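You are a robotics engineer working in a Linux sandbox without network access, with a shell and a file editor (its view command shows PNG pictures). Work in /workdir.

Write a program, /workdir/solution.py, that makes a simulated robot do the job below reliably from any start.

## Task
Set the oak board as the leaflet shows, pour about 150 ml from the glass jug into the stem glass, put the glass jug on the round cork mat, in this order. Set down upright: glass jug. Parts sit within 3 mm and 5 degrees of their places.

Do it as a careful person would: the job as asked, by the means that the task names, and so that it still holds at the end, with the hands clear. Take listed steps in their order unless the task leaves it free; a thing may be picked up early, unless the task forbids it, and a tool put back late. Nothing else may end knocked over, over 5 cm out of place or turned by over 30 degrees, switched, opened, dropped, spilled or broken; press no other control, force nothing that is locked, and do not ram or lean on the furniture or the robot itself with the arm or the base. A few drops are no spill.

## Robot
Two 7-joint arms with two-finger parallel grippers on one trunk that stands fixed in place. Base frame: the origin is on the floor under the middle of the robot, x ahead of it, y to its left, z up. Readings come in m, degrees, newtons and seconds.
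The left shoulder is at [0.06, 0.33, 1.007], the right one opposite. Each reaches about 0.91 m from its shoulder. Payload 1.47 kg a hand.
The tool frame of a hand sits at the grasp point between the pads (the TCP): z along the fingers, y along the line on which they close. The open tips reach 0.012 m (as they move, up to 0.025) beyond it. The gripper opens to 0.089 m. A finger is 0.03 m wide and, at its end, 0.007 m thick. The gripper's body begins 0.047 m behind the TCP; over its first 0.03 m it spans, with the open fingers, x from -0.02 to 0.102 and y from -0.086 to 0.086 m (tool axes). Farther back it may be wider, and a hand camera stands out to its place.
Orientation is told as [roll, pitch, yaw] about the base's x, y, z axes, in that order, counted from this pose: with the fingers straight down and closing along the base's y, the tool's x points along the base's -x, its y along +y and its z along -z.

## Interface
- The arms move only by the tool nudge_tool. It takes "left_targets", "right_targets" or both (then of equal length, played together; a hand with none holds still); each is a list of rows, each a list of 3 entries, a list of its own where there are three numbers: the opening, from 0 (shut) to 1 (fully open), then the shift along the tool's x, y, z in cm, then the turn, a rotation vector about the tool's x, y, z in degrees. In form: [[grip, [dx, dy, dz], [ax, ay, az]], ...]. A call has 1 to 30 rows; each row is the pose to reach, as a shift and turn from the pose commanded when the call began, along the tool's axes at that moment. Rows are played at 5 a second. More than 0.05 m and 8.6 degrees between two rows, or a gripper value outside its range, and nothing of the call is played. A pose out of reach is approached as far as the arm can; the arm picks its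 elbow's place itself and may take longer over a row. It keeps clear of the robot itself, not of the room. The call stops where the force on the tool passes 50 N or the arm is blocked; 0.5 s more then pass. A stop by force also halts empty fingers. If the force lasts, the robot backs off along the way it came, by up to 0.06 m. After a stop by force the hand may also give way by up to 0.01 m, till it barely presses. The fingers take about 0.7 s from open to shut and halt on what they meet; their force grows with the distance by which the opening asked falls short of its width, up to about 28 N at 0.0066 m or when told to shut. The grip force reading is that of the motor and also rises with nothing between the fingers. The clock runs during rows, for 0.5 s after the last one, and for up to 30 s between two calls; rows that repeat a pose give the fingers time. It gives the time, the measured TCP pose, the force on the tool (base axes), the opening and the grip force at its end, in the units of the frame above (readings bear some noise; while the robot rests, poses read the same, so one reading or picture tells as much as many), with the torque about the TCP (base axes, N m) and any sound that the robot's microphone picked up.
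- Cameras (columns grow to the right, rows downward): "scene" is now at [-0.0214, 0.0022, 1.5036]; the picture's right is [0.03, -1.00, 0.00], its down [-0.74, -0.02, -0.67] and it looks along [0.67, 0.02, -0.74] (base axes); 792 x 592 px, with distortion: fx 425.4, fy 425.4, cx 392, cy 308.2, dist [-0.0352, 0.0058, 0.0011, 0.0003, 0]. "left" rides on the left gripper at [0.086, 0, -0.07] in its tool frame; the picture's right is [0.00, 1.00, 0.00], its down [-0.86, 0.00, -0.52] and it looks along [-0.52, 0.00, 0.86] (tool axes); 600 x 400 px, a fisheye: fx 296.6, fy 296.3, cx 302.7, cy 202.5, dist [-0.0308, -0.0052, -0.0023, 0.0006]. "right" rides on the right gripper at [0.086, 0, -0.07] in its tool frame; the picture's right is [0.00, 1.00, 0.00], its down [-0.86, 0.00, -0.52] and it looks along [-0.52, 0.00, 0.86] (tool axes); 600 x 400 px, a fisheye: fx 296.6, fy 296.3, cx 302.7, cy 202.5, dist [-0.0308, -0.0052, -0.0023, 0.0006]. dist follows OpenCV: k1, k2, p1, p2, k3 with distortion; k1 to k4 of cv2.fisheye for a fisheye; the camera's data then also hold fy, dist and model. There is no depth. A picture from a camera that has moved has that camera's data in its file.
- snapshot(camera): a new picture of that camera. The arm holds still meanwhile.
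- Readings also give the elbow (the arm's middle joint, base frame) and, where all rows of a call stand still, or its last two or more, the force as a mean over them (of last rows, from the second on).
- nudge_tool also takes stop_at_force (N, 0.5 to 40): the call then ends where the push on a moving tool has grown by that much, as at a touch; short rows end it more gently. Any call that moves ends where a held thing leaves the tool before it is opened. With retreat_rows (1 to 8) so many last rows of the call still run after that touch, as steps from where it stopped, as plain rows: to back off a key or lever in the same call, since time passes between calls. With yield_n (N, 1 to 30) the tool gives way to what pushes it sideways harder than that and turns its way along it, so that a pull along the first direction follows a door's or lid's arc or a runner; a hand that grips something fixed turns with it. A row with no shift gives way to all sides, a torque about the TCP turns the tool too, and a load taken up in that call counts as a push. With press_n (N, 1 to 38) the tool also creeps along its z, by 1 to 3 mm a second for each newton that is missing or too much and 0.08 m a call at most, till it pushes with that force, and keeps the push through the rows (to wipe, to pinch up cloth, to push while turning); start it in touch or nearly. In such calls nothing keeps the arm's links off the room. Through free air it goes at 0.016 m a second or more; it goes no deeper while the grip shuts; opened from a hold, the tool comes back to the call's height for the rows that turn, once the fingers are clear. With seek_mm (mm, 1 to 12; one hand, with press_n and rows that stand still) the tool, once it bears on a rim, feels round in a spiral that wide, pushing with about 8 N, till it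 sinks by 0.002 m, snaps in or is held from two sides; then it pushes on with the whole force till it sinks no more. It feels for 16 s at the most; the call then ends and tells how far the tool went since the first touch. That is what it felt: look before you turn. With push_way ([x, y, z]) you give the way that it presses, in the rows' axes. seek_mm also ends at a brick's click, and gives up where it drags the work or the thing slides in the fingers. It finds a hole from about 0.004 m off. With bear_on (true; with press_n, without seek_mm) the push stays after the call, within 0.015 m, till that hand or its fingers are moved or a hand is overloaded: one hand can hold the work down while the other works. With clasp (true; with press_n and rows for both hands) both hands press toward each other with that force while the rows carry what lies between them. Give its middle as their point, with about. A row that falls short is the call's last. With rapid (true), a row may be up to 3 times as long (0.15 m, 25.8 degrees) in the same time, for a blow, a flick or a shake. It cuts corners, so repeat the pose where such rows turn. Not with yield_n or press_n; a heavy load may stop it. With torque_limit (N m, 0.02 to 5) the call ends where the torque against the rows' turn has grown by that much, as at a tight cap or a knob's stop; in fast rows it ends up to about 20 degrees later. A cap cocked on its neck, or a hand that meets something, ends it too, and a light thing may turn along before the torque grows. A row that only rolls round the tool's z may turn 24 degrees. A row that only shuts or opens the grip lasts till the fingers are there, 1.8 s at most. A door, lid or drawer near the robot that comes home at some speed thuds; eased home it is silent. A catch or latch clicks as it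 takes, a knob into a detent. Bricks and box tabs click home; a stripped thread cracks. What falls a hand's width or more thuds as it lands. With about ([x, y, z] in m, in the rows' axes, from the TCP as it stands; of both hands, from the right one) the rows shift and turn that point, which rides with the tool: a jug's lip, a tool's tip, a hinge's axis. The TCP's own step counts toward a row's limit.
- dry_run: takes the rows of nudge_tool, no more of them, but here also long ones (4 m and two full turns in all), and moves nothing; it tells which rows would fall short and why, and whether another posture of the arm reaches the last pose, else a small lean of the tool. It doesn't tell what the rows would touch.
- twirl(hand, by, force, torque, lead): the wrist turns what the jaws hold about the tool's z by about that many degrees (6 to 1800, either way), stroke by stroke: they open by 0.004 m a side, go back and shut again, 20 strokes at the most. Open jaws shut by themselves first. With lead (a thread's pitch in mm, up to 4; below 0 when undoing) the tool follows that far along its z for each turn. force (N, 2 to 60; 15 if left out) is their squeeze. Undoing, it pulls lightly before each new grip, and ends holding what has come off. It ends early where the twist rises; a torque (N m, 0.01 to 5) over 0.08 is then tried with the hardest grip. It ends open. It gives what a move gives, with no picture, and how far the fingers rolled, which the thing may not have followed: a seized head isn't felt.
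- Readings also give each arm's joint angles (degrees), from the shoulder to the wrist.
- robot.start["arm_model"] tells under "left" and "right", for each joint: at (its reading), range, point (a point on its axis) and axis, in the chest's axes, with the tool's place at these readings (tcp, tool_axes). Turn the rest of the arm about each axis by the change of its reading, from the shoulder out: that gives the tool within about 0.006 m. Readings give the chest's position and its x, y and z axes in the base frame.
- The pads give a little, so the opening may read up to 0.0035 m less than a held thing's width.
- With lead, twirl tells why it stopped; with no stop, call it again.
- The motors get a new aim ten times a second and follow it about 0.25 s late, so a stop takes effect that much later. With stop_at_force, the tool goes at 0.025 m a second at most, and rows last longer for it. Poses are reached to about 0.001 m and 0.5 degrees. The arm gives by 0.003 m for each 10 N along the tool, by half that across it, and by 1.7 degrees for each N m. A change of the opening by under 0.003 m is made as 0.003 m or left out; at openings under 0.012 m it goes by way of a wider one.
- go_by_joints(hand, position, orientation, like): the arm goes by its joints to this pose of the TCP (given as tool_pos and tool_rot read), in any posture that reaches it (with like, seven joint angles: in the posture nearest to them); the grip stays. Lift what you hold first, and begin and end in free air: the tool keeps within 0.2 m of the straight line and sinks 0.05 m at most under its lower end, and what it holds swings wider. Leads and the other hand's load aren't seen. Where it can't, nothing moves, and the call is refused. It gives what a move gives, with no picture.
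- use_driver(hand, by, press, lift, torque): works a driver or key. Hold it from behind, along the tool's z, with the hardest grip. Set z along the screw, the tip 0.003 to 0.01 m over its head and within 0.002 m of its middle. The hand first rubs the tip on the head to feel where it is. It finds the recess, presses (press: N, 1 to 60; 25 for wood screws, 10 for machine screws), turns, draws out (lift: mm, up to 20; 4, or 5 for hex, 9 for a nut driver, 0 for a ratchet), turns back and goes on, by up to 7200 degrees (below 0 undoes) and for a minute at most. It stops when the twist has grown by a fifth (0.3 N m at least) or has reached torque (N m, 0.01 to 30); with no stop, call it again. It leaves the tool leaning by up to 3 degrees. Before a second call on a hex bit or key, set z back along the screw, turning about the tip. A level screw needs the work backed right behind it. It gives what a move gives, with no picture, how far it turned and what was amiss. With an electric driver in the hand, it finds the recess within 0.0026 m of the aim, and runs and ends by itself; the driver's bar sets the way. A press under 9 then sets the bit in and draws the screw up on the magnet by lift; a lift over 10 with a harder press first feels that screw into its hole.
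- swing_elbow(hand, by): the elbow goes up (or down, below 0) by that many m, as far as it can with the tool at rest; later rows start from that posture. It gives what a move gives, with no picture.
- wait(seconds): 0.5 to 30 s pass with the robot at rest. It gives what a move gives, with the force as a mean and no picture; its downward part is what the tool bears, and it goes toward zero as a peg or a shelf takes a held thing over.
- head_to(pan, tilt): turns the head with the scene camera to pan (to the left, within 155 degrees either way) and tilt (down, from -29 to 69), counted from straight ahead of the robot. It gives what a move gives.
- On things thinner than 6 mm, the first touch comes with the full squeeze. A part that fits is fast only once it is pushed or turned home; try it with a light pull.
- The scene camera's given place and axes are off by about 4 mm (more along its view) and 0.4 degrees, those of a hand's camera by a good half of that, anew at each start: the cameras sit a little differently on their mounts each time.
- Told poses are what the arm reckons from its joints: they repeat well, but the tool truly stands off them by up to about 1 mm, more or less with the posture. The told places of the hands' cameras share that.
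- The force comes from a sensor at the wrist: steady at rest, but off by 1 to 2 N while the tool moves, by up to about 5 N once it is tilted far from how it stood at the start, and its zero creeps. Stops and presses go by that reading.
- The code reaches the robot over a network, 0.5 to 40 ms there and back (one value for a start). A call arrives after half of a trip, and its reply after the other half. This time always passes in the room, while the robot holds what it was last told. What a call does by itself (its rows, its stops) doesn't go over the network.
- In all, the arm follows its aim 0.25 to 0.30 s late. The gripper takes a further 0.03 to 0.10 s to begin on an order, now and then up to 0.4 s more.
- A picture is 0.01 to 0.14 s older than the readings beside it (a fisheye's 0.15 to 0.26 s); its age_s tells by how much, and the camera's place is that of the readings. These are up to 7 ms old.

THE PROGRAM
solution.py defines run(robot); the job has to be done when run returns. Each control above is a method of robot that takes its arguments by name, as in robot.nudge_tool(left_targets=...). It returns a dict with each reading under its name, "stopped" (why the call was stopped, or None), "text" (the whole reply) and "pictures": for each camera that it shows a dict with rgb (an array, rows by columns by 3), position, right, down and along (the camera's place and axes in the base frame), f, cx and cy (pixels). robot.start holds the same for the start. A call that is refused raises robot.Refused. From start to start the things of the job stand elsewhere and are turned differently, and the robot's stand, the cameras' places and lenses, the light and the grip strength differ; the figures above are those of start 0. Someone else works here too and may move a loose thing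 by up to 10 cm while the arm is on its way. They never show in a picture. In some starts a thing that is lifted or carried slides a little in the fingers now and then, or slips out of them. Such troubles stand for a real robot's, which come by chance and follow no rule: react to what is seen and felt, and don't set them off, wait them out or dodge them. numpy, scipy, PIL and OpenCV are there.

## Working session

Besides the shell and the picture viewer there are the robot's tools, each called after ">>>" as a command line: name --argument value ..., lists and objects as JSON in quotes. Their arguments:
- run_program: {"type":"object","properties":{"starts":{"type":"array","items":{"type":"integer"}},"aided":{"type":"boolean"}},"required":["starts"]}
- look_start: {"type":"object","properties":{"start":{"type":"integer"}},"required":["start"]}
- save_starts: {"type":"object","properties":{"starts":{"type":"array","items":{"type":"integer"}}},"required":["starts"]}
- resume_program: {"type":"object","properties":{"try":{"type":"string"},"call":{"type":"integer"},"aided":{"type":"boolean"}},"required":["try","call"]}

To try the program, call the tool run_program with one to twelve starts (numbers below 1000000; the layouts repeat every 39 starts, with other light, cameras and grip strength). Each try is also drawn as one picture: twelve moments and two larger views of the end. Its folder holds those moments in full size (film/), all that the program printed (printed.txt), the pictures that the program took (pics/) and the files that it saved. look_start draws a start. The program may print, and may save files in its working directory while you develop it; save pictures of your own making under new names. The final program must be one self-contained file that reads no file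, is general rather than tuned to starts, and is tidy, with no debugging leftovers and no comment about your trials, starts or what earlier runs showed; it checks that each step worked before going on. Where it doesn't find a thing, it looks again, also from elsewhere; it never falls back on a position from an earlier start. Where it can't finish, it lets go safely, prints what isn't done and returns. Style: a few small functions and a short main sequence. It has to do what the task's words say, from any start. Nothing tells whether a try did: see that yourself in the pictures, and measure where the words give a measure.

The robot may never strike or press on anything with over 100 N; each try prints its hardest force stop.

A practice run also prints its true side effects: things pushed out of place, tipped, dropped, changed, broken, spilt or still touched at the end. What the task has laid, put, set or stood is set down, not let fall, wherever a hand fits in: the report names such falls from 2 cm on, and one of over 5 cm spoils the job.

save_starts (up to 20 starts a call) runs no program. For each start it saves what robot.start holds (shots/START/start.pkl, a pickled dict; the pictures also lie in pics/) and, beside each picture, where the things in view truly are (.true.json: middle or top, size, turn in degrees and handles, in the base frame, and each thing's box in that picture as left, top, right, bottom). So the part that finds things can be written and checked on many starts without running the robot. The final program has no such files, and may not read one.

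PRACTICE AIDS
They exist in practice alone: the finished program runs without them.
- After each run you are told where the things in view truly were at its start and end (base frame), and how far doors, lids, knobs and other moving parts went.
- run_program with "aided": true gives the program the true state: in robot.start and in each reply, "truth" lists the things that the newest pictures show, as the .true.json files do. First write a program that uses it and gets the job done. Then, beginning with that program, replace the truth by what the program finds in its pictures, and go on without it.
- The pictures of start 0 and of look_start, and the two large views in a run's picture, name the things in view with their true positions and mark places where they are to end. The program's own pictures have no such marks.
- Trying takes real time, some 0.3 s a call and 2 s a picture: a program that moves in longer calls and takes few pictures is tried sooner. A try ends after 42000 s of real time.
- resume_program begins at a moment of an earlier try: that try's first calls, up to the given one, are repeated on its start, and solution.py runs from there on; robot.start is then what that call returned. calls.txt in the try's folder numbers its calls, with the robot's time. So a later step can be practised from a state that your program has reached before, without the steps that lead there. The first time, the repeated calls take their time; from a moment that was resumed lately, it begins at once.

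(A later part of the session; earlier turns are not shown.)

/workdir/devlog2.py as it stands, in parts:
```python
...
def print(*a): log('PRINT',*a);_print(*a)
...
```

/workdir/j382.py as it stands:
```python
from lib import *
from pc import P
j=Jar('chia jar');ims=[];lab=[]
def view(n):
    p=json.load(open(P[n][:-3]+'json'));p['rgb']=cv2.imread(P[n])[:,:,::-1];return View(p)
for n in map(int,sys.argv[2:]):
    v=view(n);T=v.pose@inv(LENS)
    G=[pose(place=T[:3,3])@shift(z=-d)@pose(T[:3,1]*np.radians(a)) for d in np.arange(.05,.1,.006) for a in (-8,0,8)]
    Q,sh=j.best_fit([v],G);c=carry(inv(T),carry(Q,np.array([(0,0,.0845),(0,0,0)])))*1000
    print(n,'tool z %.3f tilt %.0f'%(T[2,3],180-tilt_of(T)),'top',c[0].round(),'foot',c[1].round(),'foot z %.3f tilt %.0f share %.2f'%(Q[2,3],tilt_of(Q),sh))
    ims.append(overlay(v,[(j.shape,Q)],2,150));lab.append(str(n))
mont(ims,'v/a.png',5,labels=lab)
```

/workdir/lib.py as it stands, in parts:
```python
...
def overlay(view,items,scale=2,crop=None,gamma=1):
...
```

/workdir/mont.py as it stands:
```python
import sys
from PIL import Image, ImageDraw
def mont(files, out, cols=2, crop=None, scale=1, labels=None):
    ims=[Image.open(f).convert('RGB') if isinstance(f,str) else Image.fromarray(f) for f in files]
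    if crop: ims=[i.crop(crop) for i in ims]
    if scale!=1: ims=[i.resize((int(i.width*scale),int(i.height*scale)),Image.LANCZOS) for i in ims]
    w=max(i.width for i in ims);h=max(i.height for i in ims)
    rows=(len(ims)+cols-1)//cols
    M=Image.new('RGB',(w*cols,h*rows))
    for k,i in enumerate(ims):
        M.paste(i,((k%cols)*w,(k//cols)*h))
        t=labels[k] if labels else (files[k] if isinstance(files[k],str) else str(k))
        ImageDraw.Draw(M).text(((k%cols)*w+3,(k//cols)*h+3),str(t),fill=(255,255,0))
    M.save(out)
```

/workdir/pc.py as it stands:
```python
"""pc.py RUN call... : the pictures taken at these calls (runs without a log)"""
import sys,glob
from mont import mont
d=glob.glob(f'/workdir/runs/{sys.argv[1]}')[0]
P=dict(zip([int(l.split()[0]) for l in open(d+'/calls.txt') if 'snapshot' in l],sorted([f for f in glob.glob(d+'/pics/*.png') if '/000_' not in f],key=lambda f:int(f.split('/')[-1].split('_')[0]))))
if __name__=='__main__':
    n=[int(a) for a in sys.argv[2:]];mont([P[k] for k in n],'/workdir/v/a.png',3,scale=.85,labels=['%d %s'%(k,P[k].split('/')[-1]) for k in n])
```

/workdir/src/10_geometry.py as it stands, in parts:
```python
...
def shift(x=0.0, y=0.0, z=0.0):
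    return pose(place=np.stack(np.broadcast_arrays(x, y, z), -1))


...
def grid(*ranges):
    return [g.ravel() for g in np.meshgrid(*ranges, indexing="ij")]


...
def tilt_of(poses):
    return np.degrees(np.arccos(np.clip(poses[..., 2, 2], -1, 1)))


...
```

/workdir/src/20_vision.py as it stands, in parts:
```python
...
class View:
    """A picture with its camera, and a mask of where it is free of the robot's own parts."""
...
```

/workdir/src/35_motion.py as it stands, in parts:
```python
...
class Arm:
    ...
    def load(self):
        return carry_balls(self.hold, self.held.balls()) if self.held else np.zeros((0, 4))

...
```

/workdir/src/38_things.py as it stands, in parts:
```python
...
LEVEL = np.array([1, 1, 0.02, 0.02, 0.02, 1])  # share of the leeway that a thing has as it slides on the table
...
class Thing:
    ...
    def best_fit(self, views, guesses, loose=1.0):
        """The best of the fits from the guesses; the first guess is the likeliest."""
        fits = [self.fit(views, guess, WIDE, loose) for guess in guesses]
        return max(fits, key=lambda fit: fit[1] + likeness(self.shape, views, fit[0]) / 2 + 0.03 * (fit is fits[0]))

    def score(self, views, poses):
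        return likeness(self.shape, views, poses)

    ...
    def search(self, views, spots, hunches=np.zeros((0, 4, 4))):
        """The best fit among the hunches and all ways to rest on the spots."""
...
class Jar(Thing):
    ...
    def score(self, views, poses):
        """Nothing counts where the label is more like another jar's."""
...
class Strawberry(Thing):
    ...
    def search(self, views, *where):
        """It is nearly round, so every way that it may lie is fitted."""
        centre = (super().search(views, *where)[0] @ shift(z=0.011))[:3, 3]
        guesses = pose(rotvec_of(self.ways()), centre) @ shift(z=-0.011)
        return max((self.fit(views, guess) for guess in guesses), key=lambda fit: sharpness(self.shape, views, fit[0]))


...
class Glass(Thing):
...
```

View /workdir/v/a.png

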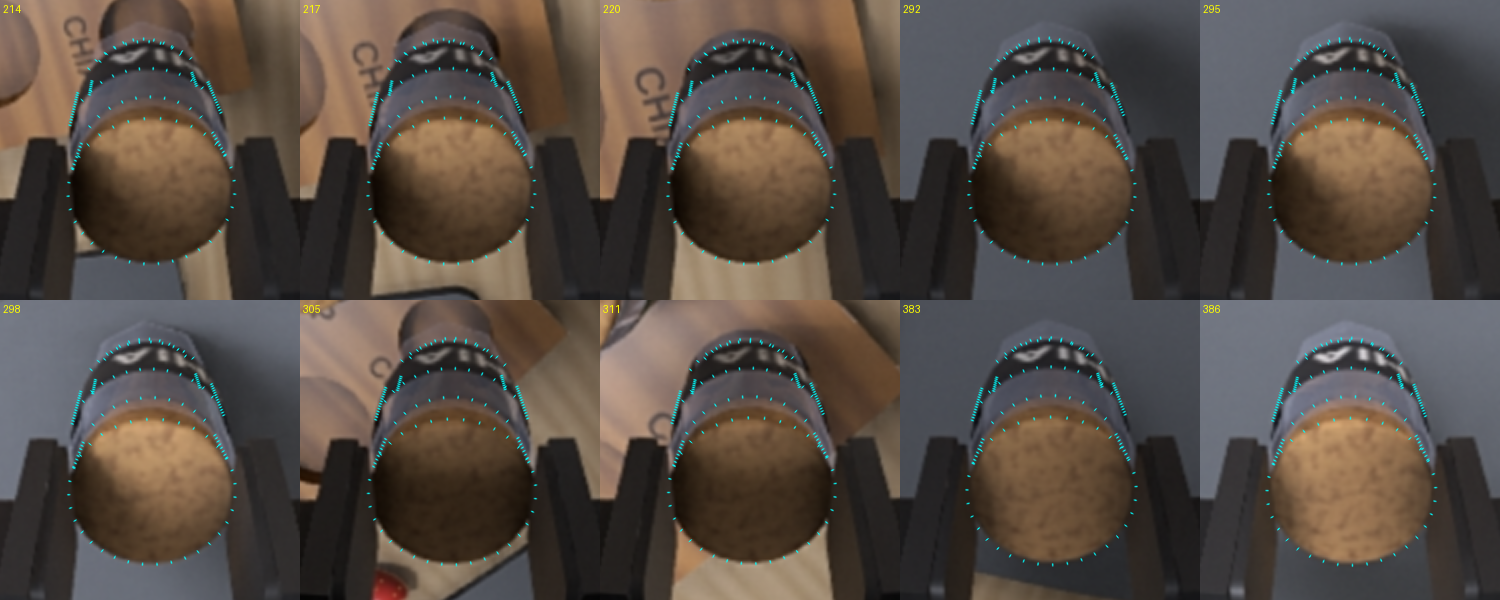

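```bash
cd /workdir && sed -i 's/np.arange(.05,.1,.006)/np.arange(.05,.11,.006)/' j382.py && python3 j382.py 048_start382 148 154 202 214; sed -n '196,214p' runs/048_start382/calls.txt | tr '\n' ';'; python3 - <<'E'
import json,sys;sys.argv=['','048_start382']
from pc import P
for n in (136,202): print(n,json.load(open(P[n][:-3]+'json'))['position'])
E
python3 pc.py 048_start382 136 148 189 192 196 202
```

```text
148 tool z 0.937 tilt 30 top [10.  1. -5.] foot [-32.   1.  68.] foot z 0.862 tilt 0 share 0.65
154 tool z 0.868 tilt 30 top [-4.  1. 13.] foot [-54.   2.  81.] foot z 0.770 tilt 7 share 0.53
202 tool z 0.873 tilt 15 top [14. -1. 12.] foot [-15.   2.  91.] foot z 0.782 tilt 5 share 0.25
214 tool z 0.927 tilt 14 top [-3.  1. 22.] foot [-25.  -2. 104.] foot z 0.820 tilt 2 share 0.65
196 334.1 s snapshot;197 337.8 s go_by_joints;198 338.9 s wait;199 340.4 s nudge_tool;200 344.2 s nudge_tool;201 345.2 s wait;202 345.3 s snapshot;203 348.9 s nudge_tool;204 350.3 s nudge_tool;205 351.3 s wait;206 352.4 s wait;207 353.4 s wait;208 355.2 s nudge_tool;209 357.9 s nudge_tool;210 360.7 s go_by_joints;211 361.7 s wait;212 363.1 s nudge_tool;213 364.1 s wait;214 364.2 s snapshot;136 [0.6315, -0.1969, 0.9803]
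202 [0.6043, -0.1947, 0.9634]
```

View /workdir/v/a.png

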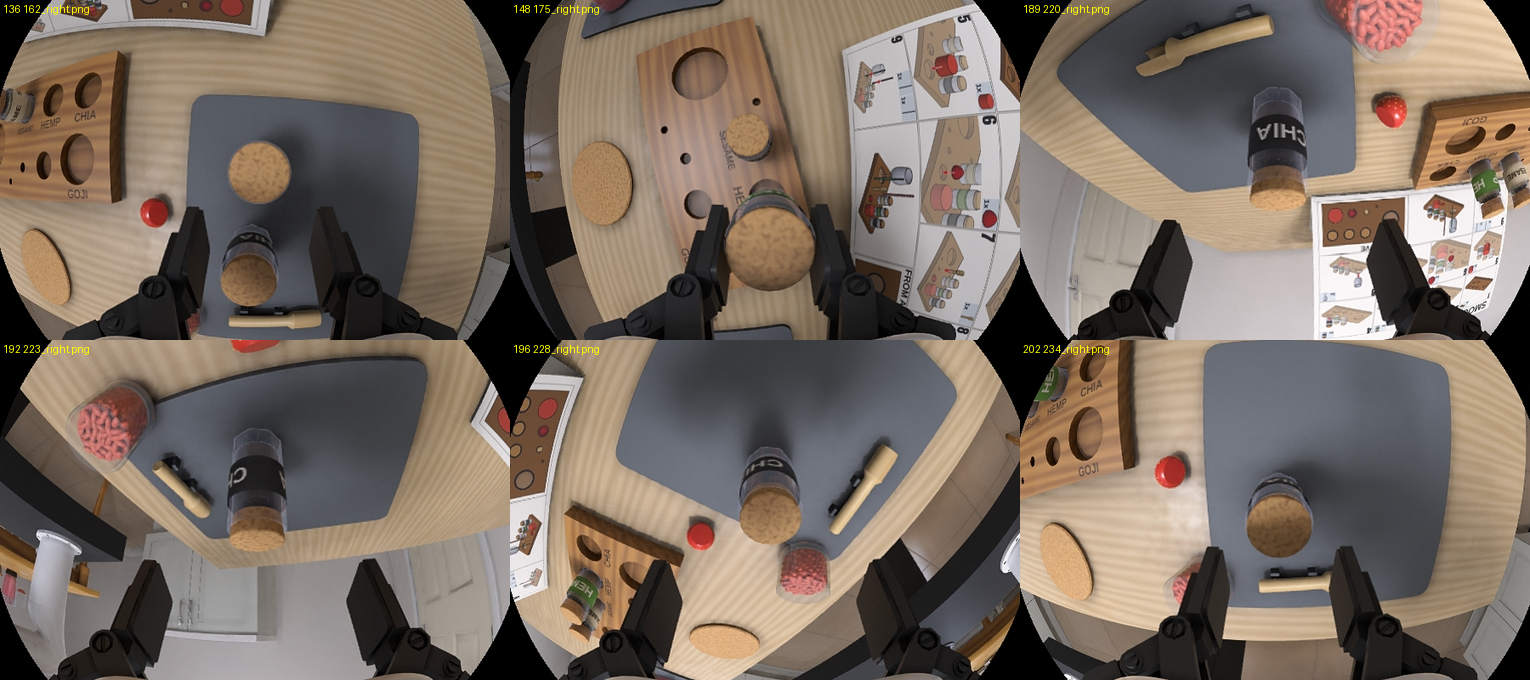

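```bash
cd /workdir; awk '$1>900{k=$4; if(k==p){n++}else{if(p)printf("%s%s ",substr(p,1,2),n>1?n:"");n=1;p=k; if(k=="snapshot")printf("[%s]",$1)}}' runs/048_start363/calls.txt | sed 's/go2\? wa /g/g;s/nu[0-9]* /n/g;s/wa[0-9]* //g;s/sn //g' | cut -c1-1200
```

```text
n[907]n[910]n[913]nnnng[929]g[932]g[936]gn[943]nng[955]g[958]g[961]g[964]ng[969]g[972]g[975]g[978]g[981]g[984]g[987]g[990]g[993]g[996]g[999]g[1002]g[1005]g[1008]g[1011]g[1014]g[1017]g[1020]g[1023]g[1026]g[1029]g[1032]g[1035]g[1038]g[1042]g[1045]g[1048]g[1051]g[1054]g[1057]g[1061]g[1064]ng[1068]sn2 n[1071]n[1073]n[1075]n[1077]n[1079]n[1081]n[1083]n[1085]n[1087]n[1089]n[1091]n[1093]n[1095]n[1097]n[1099]n[1101]n[1103]n[1105]n[1107]n[1109]n[1111]n[1113]n[1115]n[1117]n[1119]n[1121]n[1123]n[1125]n[1127]n[1129]n[1131]n[1133]n[1135]n[1137]n[1139]n[1141]n[1143]n[1145]n[1147]n[1149]n[1151]n[1153]n[1155]n[1157]gn[1164]n[1167]n[1170]nnnng[1186]g[1190]g[1193]g[1196]g[1199]g[1202]g[1205]g[1208]g[1211]go 
```

```bash
cd /workdir && cat > g363.py <<'E'
from lib import *
from pc import P
def view(n):
    p=json.load(open(P[n][:-3]+'json'));p['rgb']=cv2.imread(P[n])[:,:,::-1];return View(p)
g=Glass('glass');G=shift(.638,.204,.75);ims=[];lab=[]
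for ns,lo in (((955,),.2*LEVEL),((955,),1),((958,961,964),1),((1068,),.2*LEVEL)):
    V=[view(n) for n in ns];Q,sh=g.best_fit(V,[G],lo);print(ns,(1000*(Q-G)[:3,3]).round(1),'tilt %.1f share %.2f score %.2f'%(tilt_of(Q),sh,g.score(V,Q)))
    for n,v in zip(ns,V): ims.append(overlay(v,[(g.shape,Q)],1.2,190));lab.append(str(n))
V=[view(n) for n in (958,961,964)];g.pose=G
S=np.column_stack(grid(np.arange(-.05,.05,.008)+.638,np.arange(-.05,.05,.008)+.204,.764));Q,sh=g.search(V,S,[G]);print('search',(1000*(Q-G)[:3,3]).round(1),sh,g.score(V,Q))
for n in (969,972): ims.append(overlay(view(n),[(g.shape,G)],1.2,190));lab.append(str(n))
mont(ims,'v/a.png',4,labels=lab)
E
python3 g363.py 048_start363
```

```text
(955,) [ 1.3  0.4 -0. ] tilt 0.0 share 0.23 score 0.11
(955,) [2.2 8.5 5.4] tilt 6.9 share 0.29 score 0.20
(958, 961, 964) [ 2.9 -0.1 13. ] tilt 1.0 share 0.43 score 0.03
(1068,) [ 1.3 -0.4  0. ] tilt 0.0 share 0.38 score 0.03
search [ 3.2  2.4 -0.6] 0.4737759209286869 0.14610945777732787
```

View /workdir/v/a.png

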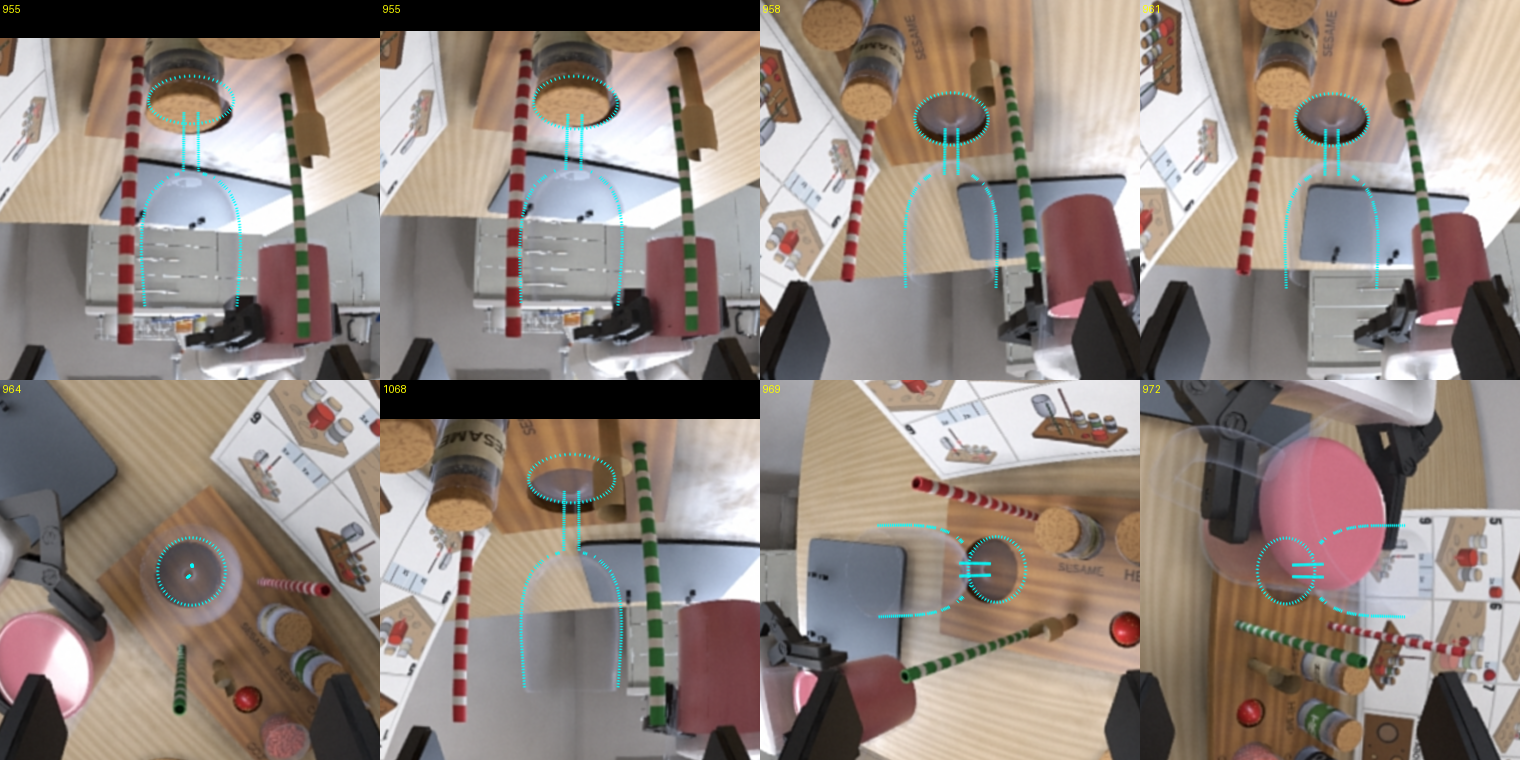

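```bash
cd /workdir && ls && cmp solution.py final_048.py && echo same && wc -l solution.py src/*.py
```

```text
__pycache__
an.py
an2.py
base0.py
build.sh
cal1.py
cal2.py
cal3.py
cal4.py
cam.py
chk.py
collect.py
collect2.py
dbg.py
det.py
dev1.py
devlog.py
devlog2.py
e1.py
e2.py
ed.py
exp1.py
exp2.py
exp3.py
exp4.py
exp5.py
exp6.py
fake.py
film.py
final_048.py
fl.py
fs.py
g1.py
g2.py
g3.py
g363.py
g4.py
g5.py
g6.py
g7.py
g8.py
g9.py
gl.py
handle_test.py
holds.py
j382.py
jg.py
kin.py
lean.py
lg.sh
lib.py
lv.py
lv2.py
meas.py
meas2.py
mont.py
o.py
only.py
ortho.py
pc.py
pics
pr.py
pv.py
pv2.py
q.py
runs
sc.py
sg.sh
shots
show.py
sl.py
sm.sh
sol_exp2.py
solution.py
src
src_bak1
src_bak2
src_bak3
src_bak4
src_bak5
src_bak6
src_bak7
src_bak8
src_bak9
st.py
start0
t.out
t.py
t2.py
td.py
tr.sh
tt.py
v
w2.py
w3.py
wt.py
wv.py
wz.py
same
  1654 solution.py
   119 src/10_geometry.py
   140 src/20_vision.py
   125 src/22_shapes.py
   101 src/30_arm.py
   191 src/35_motion.py
   296 src/38_things.py
   238 src/40_table.py
   137 src/50_plan.py
   307 src/60_job.py
  3308 total
```

```bash
cd /workdir && cat src/60_job.py
```

```text
# ---------------------------------------------------------------- handling

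HOPS = turn("z", 137.5 * np.arange(16)) @ shift(0.00045 * np.arange(16) ** 0.5)  # a spiral round the aim


def seize(table, thing, plan):
    """Go up to the thing, see that it is still there, and grip it."""
    arm, thing.pose = plan.arm, plan.placed
    table.rest(table.other(arm))
    arm.jump([plan.posture], table.solids(arm))
    arm.grip(plan.width + SLACK)
    arm.move(thing.pose @ plan.grasp @ BACK, stop_at_force=6)
    arm.wait()
    before, views = arm.tool, [arm.look()]
    if not table.follow(thing, views, 0.3 * LEVEL) and not table.board.takes(thing):
        raise Trouble(f"the {thing.name} is no longer where it was", thing)
    table.review(views, thing)
    try:
        arm.move(thing.pose @ plan.grasp, length=0.005, stop_at_force=5)
        arm.close_on(thing, plan.width, plan.grasp)
    except Trouble:
        arm.move(before, length=0.008)
        raise


def take(table, thing, plan):
    """Grip the thing and lift it; of a softly held one, see that it comes along."""
    arm = plan.arm
    seize(table, thing, plan)
    arm.move(shift(z=0.015) @ arm.tool, length=0.004)
    if arm.opening:
        seen, _ = thing.best_fit([arm.look()], (arm.tool @ arm.hold, thing.pose), 0.3)
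        if thing.middle(seen)[2] < thing.middle(thing.pose)[2] + 0.006:
            let_go(arm, thing.pose)
            raise Trouble(f"the {thing.name} did not come along")
    arm.move(LIFT @ thing.pose @ plan.grasp, length=0.012)


def bring(table, arm, goals):
    """Carry the held thing over the goal that comes easiest, and give that; None if the arm reaches none."""
    cost, postures = setting_down(table, arm.held, goals, arm, arm.width, inv(arm.hold)[None])
    best = np.argmin(cost)
    if np.isinf(cost.min()):
        return None
    table.rest(table.other(arm))
    if arm.held.level:
        arm.move(*way_over(arm.tool, LIFT @ goals[best] @ inv(arm.hold)), length=0.012, angle=3)
    else:
        arm.jump(postures[:, best], table.solids(arm))
    return goals[best]


def hover(arm, goal, height):
    arm.move(shift(z=height) @ goal @ inv(arm.hold), length=0.012, stop_at_force=5)
    arm.wait()


def aim(table, arm, goal, base):
    """Come down over the goal with the hand's camera on the base. Gives the error of that hand."""
    views = []
    for height in (0.11, 0.075, 0.04):
        hover(arm, goal, height)
        views.append(arm.look())
    return table.anchor(views, base)


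def dip(arm, watch, mouth):
    """Lower the held part some way into its hole. Tells whether it went in.
    A firmly held part stops the hand where it meets the rim; a softly held one slides up in the fingers."""
    arm.steer(np.r_[mouth[:2], max(mouth[2], arm.foot()[2]) + 0.003])
    for depth in (0.003, 0.009):
        arm.steer(mouth - (0, 0, depth), 0.0008, stop_at_force=2.5)
        if arm.opening:
            watch.has_slid()
        if arm.foot()[2] > mouth[2] - 0.7 * depth:
            return False
    return True


def enter_hole(arm, watch, goal):
    """Find the hole by dips close round the aim. A softly held part has to be in sight for that."""
    for _ in range(2 if watch else 0):
        hover(arm, goal, HOLE_DEPTH + 0.012)
        watch.has_slid()
    mouths = (goal @ shift(z=HOLE_DEPTH) @ HOPS)[:, :3, 3]
    return (not arm.opening or watch.shown) and any(dip(arm, watch, mouth) for mouth in mouths)


def release(arm, goal):
    """Lower the held thing until it bears, and let go. A firm grip feels that; a soft one lets it slide."""
    foot = np.r_[arm.foot()[:2], goal[2, 3] + stand_off(arm.held, arm.width, inv(arm.hold))]
    beyond = 0.001 if arm.opening else 0.03
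    if all(arm.steer(foot - (0, 0, beyond), 0.0012, stop_at_force=force) > beyond + short
           for force, short in ((2, 0.003), (3, 0.02))):
        raise Trouble(f"the {arm.held.name} does not go down")
    let_go(arm, goal)


def let_go(arm, placed):
    """Open the fingers, first only so far that they still keep the thing from toppling, and draw back.
    If it has sagged between them, they go down to where they took it, lest it hang on them."""
    arm.held.pose, arm.held, width = placed, None, arm.width
    sag = 0 if arm.opening else arm.foot()[2] - placed[2, 3]
    arm.grip(width + 0.005)
    if sag > 0.003:
        arm.steer(arm.foot() - (0, 0, sag), stop_at_force=3)
    for _ in range(3):
        arm.wait()
    arm.grip(width + SLACK)
    arm.move(arm.tool @ BACK, length=0.008)
    arm.move(RISE @ arm.tool)
    arm.grip(FULL_OPENING)


def set_down(table, arm, goals, base=None):
    """Set the held thing down at one of the goals; precisely, if they lie on a base. Tells whether that worked."""
    for slack in (0.005, 0.007, 0.01, 0.015):
        goal = bring(table, arm, goals)
        if goal is None:
            break
        error = aim(table, arm, goal, base)
        hover(arm, error @ goal, 0.04)
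        watch = arm.held.props and Watch(table, arm, base, error)
        slid = watch and watch.has_slid(slack)
        ready = not slid and (base is not table.board or arm.held.drop or enter_hole(arm, watch, error @ goal))
        table.rest(table.other(arm))
        if ready:
            release(arm, error @ goal)
            return True
        arm.move(shift(z=0.09) @ arm.tool, length=0.012)
        if not slid:
            break
    return False


def put_aside(table, arm):
    """Set the held thing down on a free spot or where it was; if it hangs so that nothing else will do, a little aslant."""
    spots, across = (*table.parking(arm.held), arm.held.pose), np.radians(arm.hold[1, :3])
    if not any(set_down(table, arm, spot @ SPINS @ pose(slant * across)) for slant in (0, 5, -5, 10, -10) for spot in spots):
        raise Trouble(f"no place to put the {arm.held.name} aside")


def fetch(table, thing, afterwards):
    """Take the thing so that the rest can be done. Where it lies badly for that, only set it down in a better way,
    or, where one move won't do for that, at least in another."""
    plan = plan_pick(table, thing, thing.pose, afterwards)
    if plan.arm:
        return take(table, thing, plan)
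    for spot in sorted(table.parking(thing), key=lambda spot: max(EASY, plan_pick(table, thing, spot, afterwards).cost)):
        goals = spot[None] if thing is table.jug else spot @ SPINS
        plan = plan_pick(table, thing, thing.pose, partial(setting_down, table, thing, goals), thing.makeshifts)
        if plan.arm:
            take(table, thing, plan)
            return set_down(table, plan.arm, goals)
    raise Trouble(f"no way to take the {thing.name}")


def guide(table, thing, sides, goal):
    """Take a thing that stands in its hole at the top, from one of those sides, and move it toward the goal."""
    plan, way = plan_guiding(table, thing, sides, goal)
    seize(table, thing, plan)
    plan.arm.move(*(thing.pose @ way @ inv(thing.pose) @ plan.arm.tool), length=0.002)
    let_go(plan.arm, thing.pose @ way[-1])


# ---------------------------------------------------------------- the job

PORTION, ROUNDS, SETBACKS = 150, 40, 10  # millilitres; the most rounds and setbacks for one step


def put(table, thing, base):
    """One round of putting a thing at its place. Tells whether it is seen to be there."""
    arm = table.holder(thing)
    if arm and not set_down(table, arm, base.seat(thing) @ SPINS, base):
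        put_aside(table, arm)
    table.inspect(thing, base)
    if base.seats(thing):
        return True
    seat = base.seat(thing)
    if isinstance(thing, Straw) and base.takes(thing):  # it leans in its hole: stand it on its foot
        sides = table.arms[0].dice.uniform(0, 360, 14)
        guide(table, thing, sides, pose(rotvec_of(upright(thing.pose)), seat[:3, 3] - (0, 0, 0.0015)))
    else:
        fetch(table, thing, partial(setting_down, table, thing, seat @ SPINS))


def face(table, scoop, board):
    """One round of setting the scoop and turning it in its hole, from above, until it opens to the front."""
    if not put(table, scoop, board):
        return False
    wrong = np.degrees(rotvec_of(inv(scoop.pose) @ board.seat(scoop))[2])
    if abs(wrong) < 3:
        return True
    guide(table, scoop, (-15, 0, 15, 165, 180, 195), scoop.pose @ turn("z", wrong))


def pour(table):
    """One round of pouring. Tells whether enough is in the glass."""
    jug, glass, arm = table.jug, table.glass, table.holder(table.jug)
    if not table.board.takes(glass):
        raise Trouble("the glass is not in its place", glass)
    if not arm:
        table.inspect(jug)
        fetch(table, jug, partial(pouring, table))
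        return False
    cost, headings = pouring(table, arm, arm.width, inv(arm.hold)[None])
    if np.isinf(cost.min()):
        return put_aside(table, arm)

    def tools(tilts):
        return pour_poses(glass, headings[np.argmin(cost)], tilts)[:, 0] @ inv(arm.hold)

    watcher = table.other(arm)
    table.rest(watcher)
    arm.move(*way_over(arm.tool, tools([0])[0]), length=0.012, angle=3)
    swept = carry_balls(tools([30, 60, 90]), np.vstack([hand_balls(arm.width)[-7:], arm.load()]))
    view = watcher.peek(glass.pose[:3, 3] + (0, 0, 0.125), 0.19, 12, table.solids(watcher) + as_solids(swept))
    if not table.follow(glass, [view], 0.2 * LEVEL):
        table.inspect(glass)
        return False
    jug.shape = jug.drained
    return tip(arm, tools, lambda: glass.filling(watcher.look()))


def tip(arm, tools, filling):
    """Tip the jug until the portion is in the glass, then right it. A stream that dries up comes back
    in a gush, so the jug keeps turning all the time."""
    tilt, lacking = 0, PORTION - filling()
    try:
        while lacking > 9 and tilt < 92:
            tilt, before = max(40, tilt + 0.7), tilt
            stopped = arm.play(tools(np.linspace(before, tilt, 2 + int(tilt - before) // 2)[1:]))
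            if stopped:
                raise Trouble(f"the jug can't be tipped ({stopped})")
            lacking = PORTION - filling()
    finally:
        if arm.held:
            arm.play(tools(np.linspace(tilt, 0, 25)[1:]))
    poured = filling()
    print(f"{poured:.0f} ml are in the glass.")
    return poured > PORTION - 20


def recover(table, stray):
    """Lift the hands clear, and look for what has strayed."""
    for arm in table.arms:
        if arm.tool[2, 3] < TABLE + 0.2:
            arm.play(steps([arm.tool, shift(z=TABLE + 0.21 - arm.tool[2, 3]) @ arm.tool], 0.01))
        if not arm.held and arm.opening < FULL_OPENING:
            arm.grip(FULL_OPENING)
    if stray in table.parts and table.board.takes(stray):
        table.inspect(stray, table.board)
    elif stray:
        table.seek(stray)
    if stray is table.jug:
        table.inspect(stray)


def persist(table, step):
    """Repeat a step until it is done. Tells whether it is."""
    last, table.setbacks = None, 0
    for _ in range(ROUNDS):
        try:
            if last:
                recover(table, getattr(last, "stray", None))
            if step():
                return True
            last = None
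        except (Trouble, table.robot.Refused, ValueError) as trouble:
            print(f"Trouble: {trouble}")
            last, table.setbacks = trouble, table.setbacks + 1
        if table.setbacks == SETBACKS:
            break
    return False


def clear_hands(table):
    """Set down whatever is still held, and take the arms out of the way."""
    for arm in table.arms:
        if arm.held:
            put_aside(table, arm)
    table.rest()
    return True


def steps_of(table):
    """The steps of the job by name, in their order."""
    job = {"find everything": table.survey}
    for part in table.parts:
        job[f"set the {part.name}"] = partial(face if part is table.scoop else put, table, part, table.board)
    job["pour 150 ml"] = partial(pour, table)
    job["put the jug on the cork mat"] = partial(put, table, table.jug, table.cork)
    job["see that the straws still stand"] = lambda: all(put(table, straw, table.board) for straw in table.parts[-2:])
    return job


def run(robot):
    table = Table(robot)
    job = steps_of(table)
    undone = list(job)
    while undone and persist(table, job[undone[0]]):
        undone.pop(0)
    if not persist(table, partial(clear_hands, table)):
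        undone.append("clear the hands")
    print("Not done: " + ", ".join(undone) if undone else "Done.")
```

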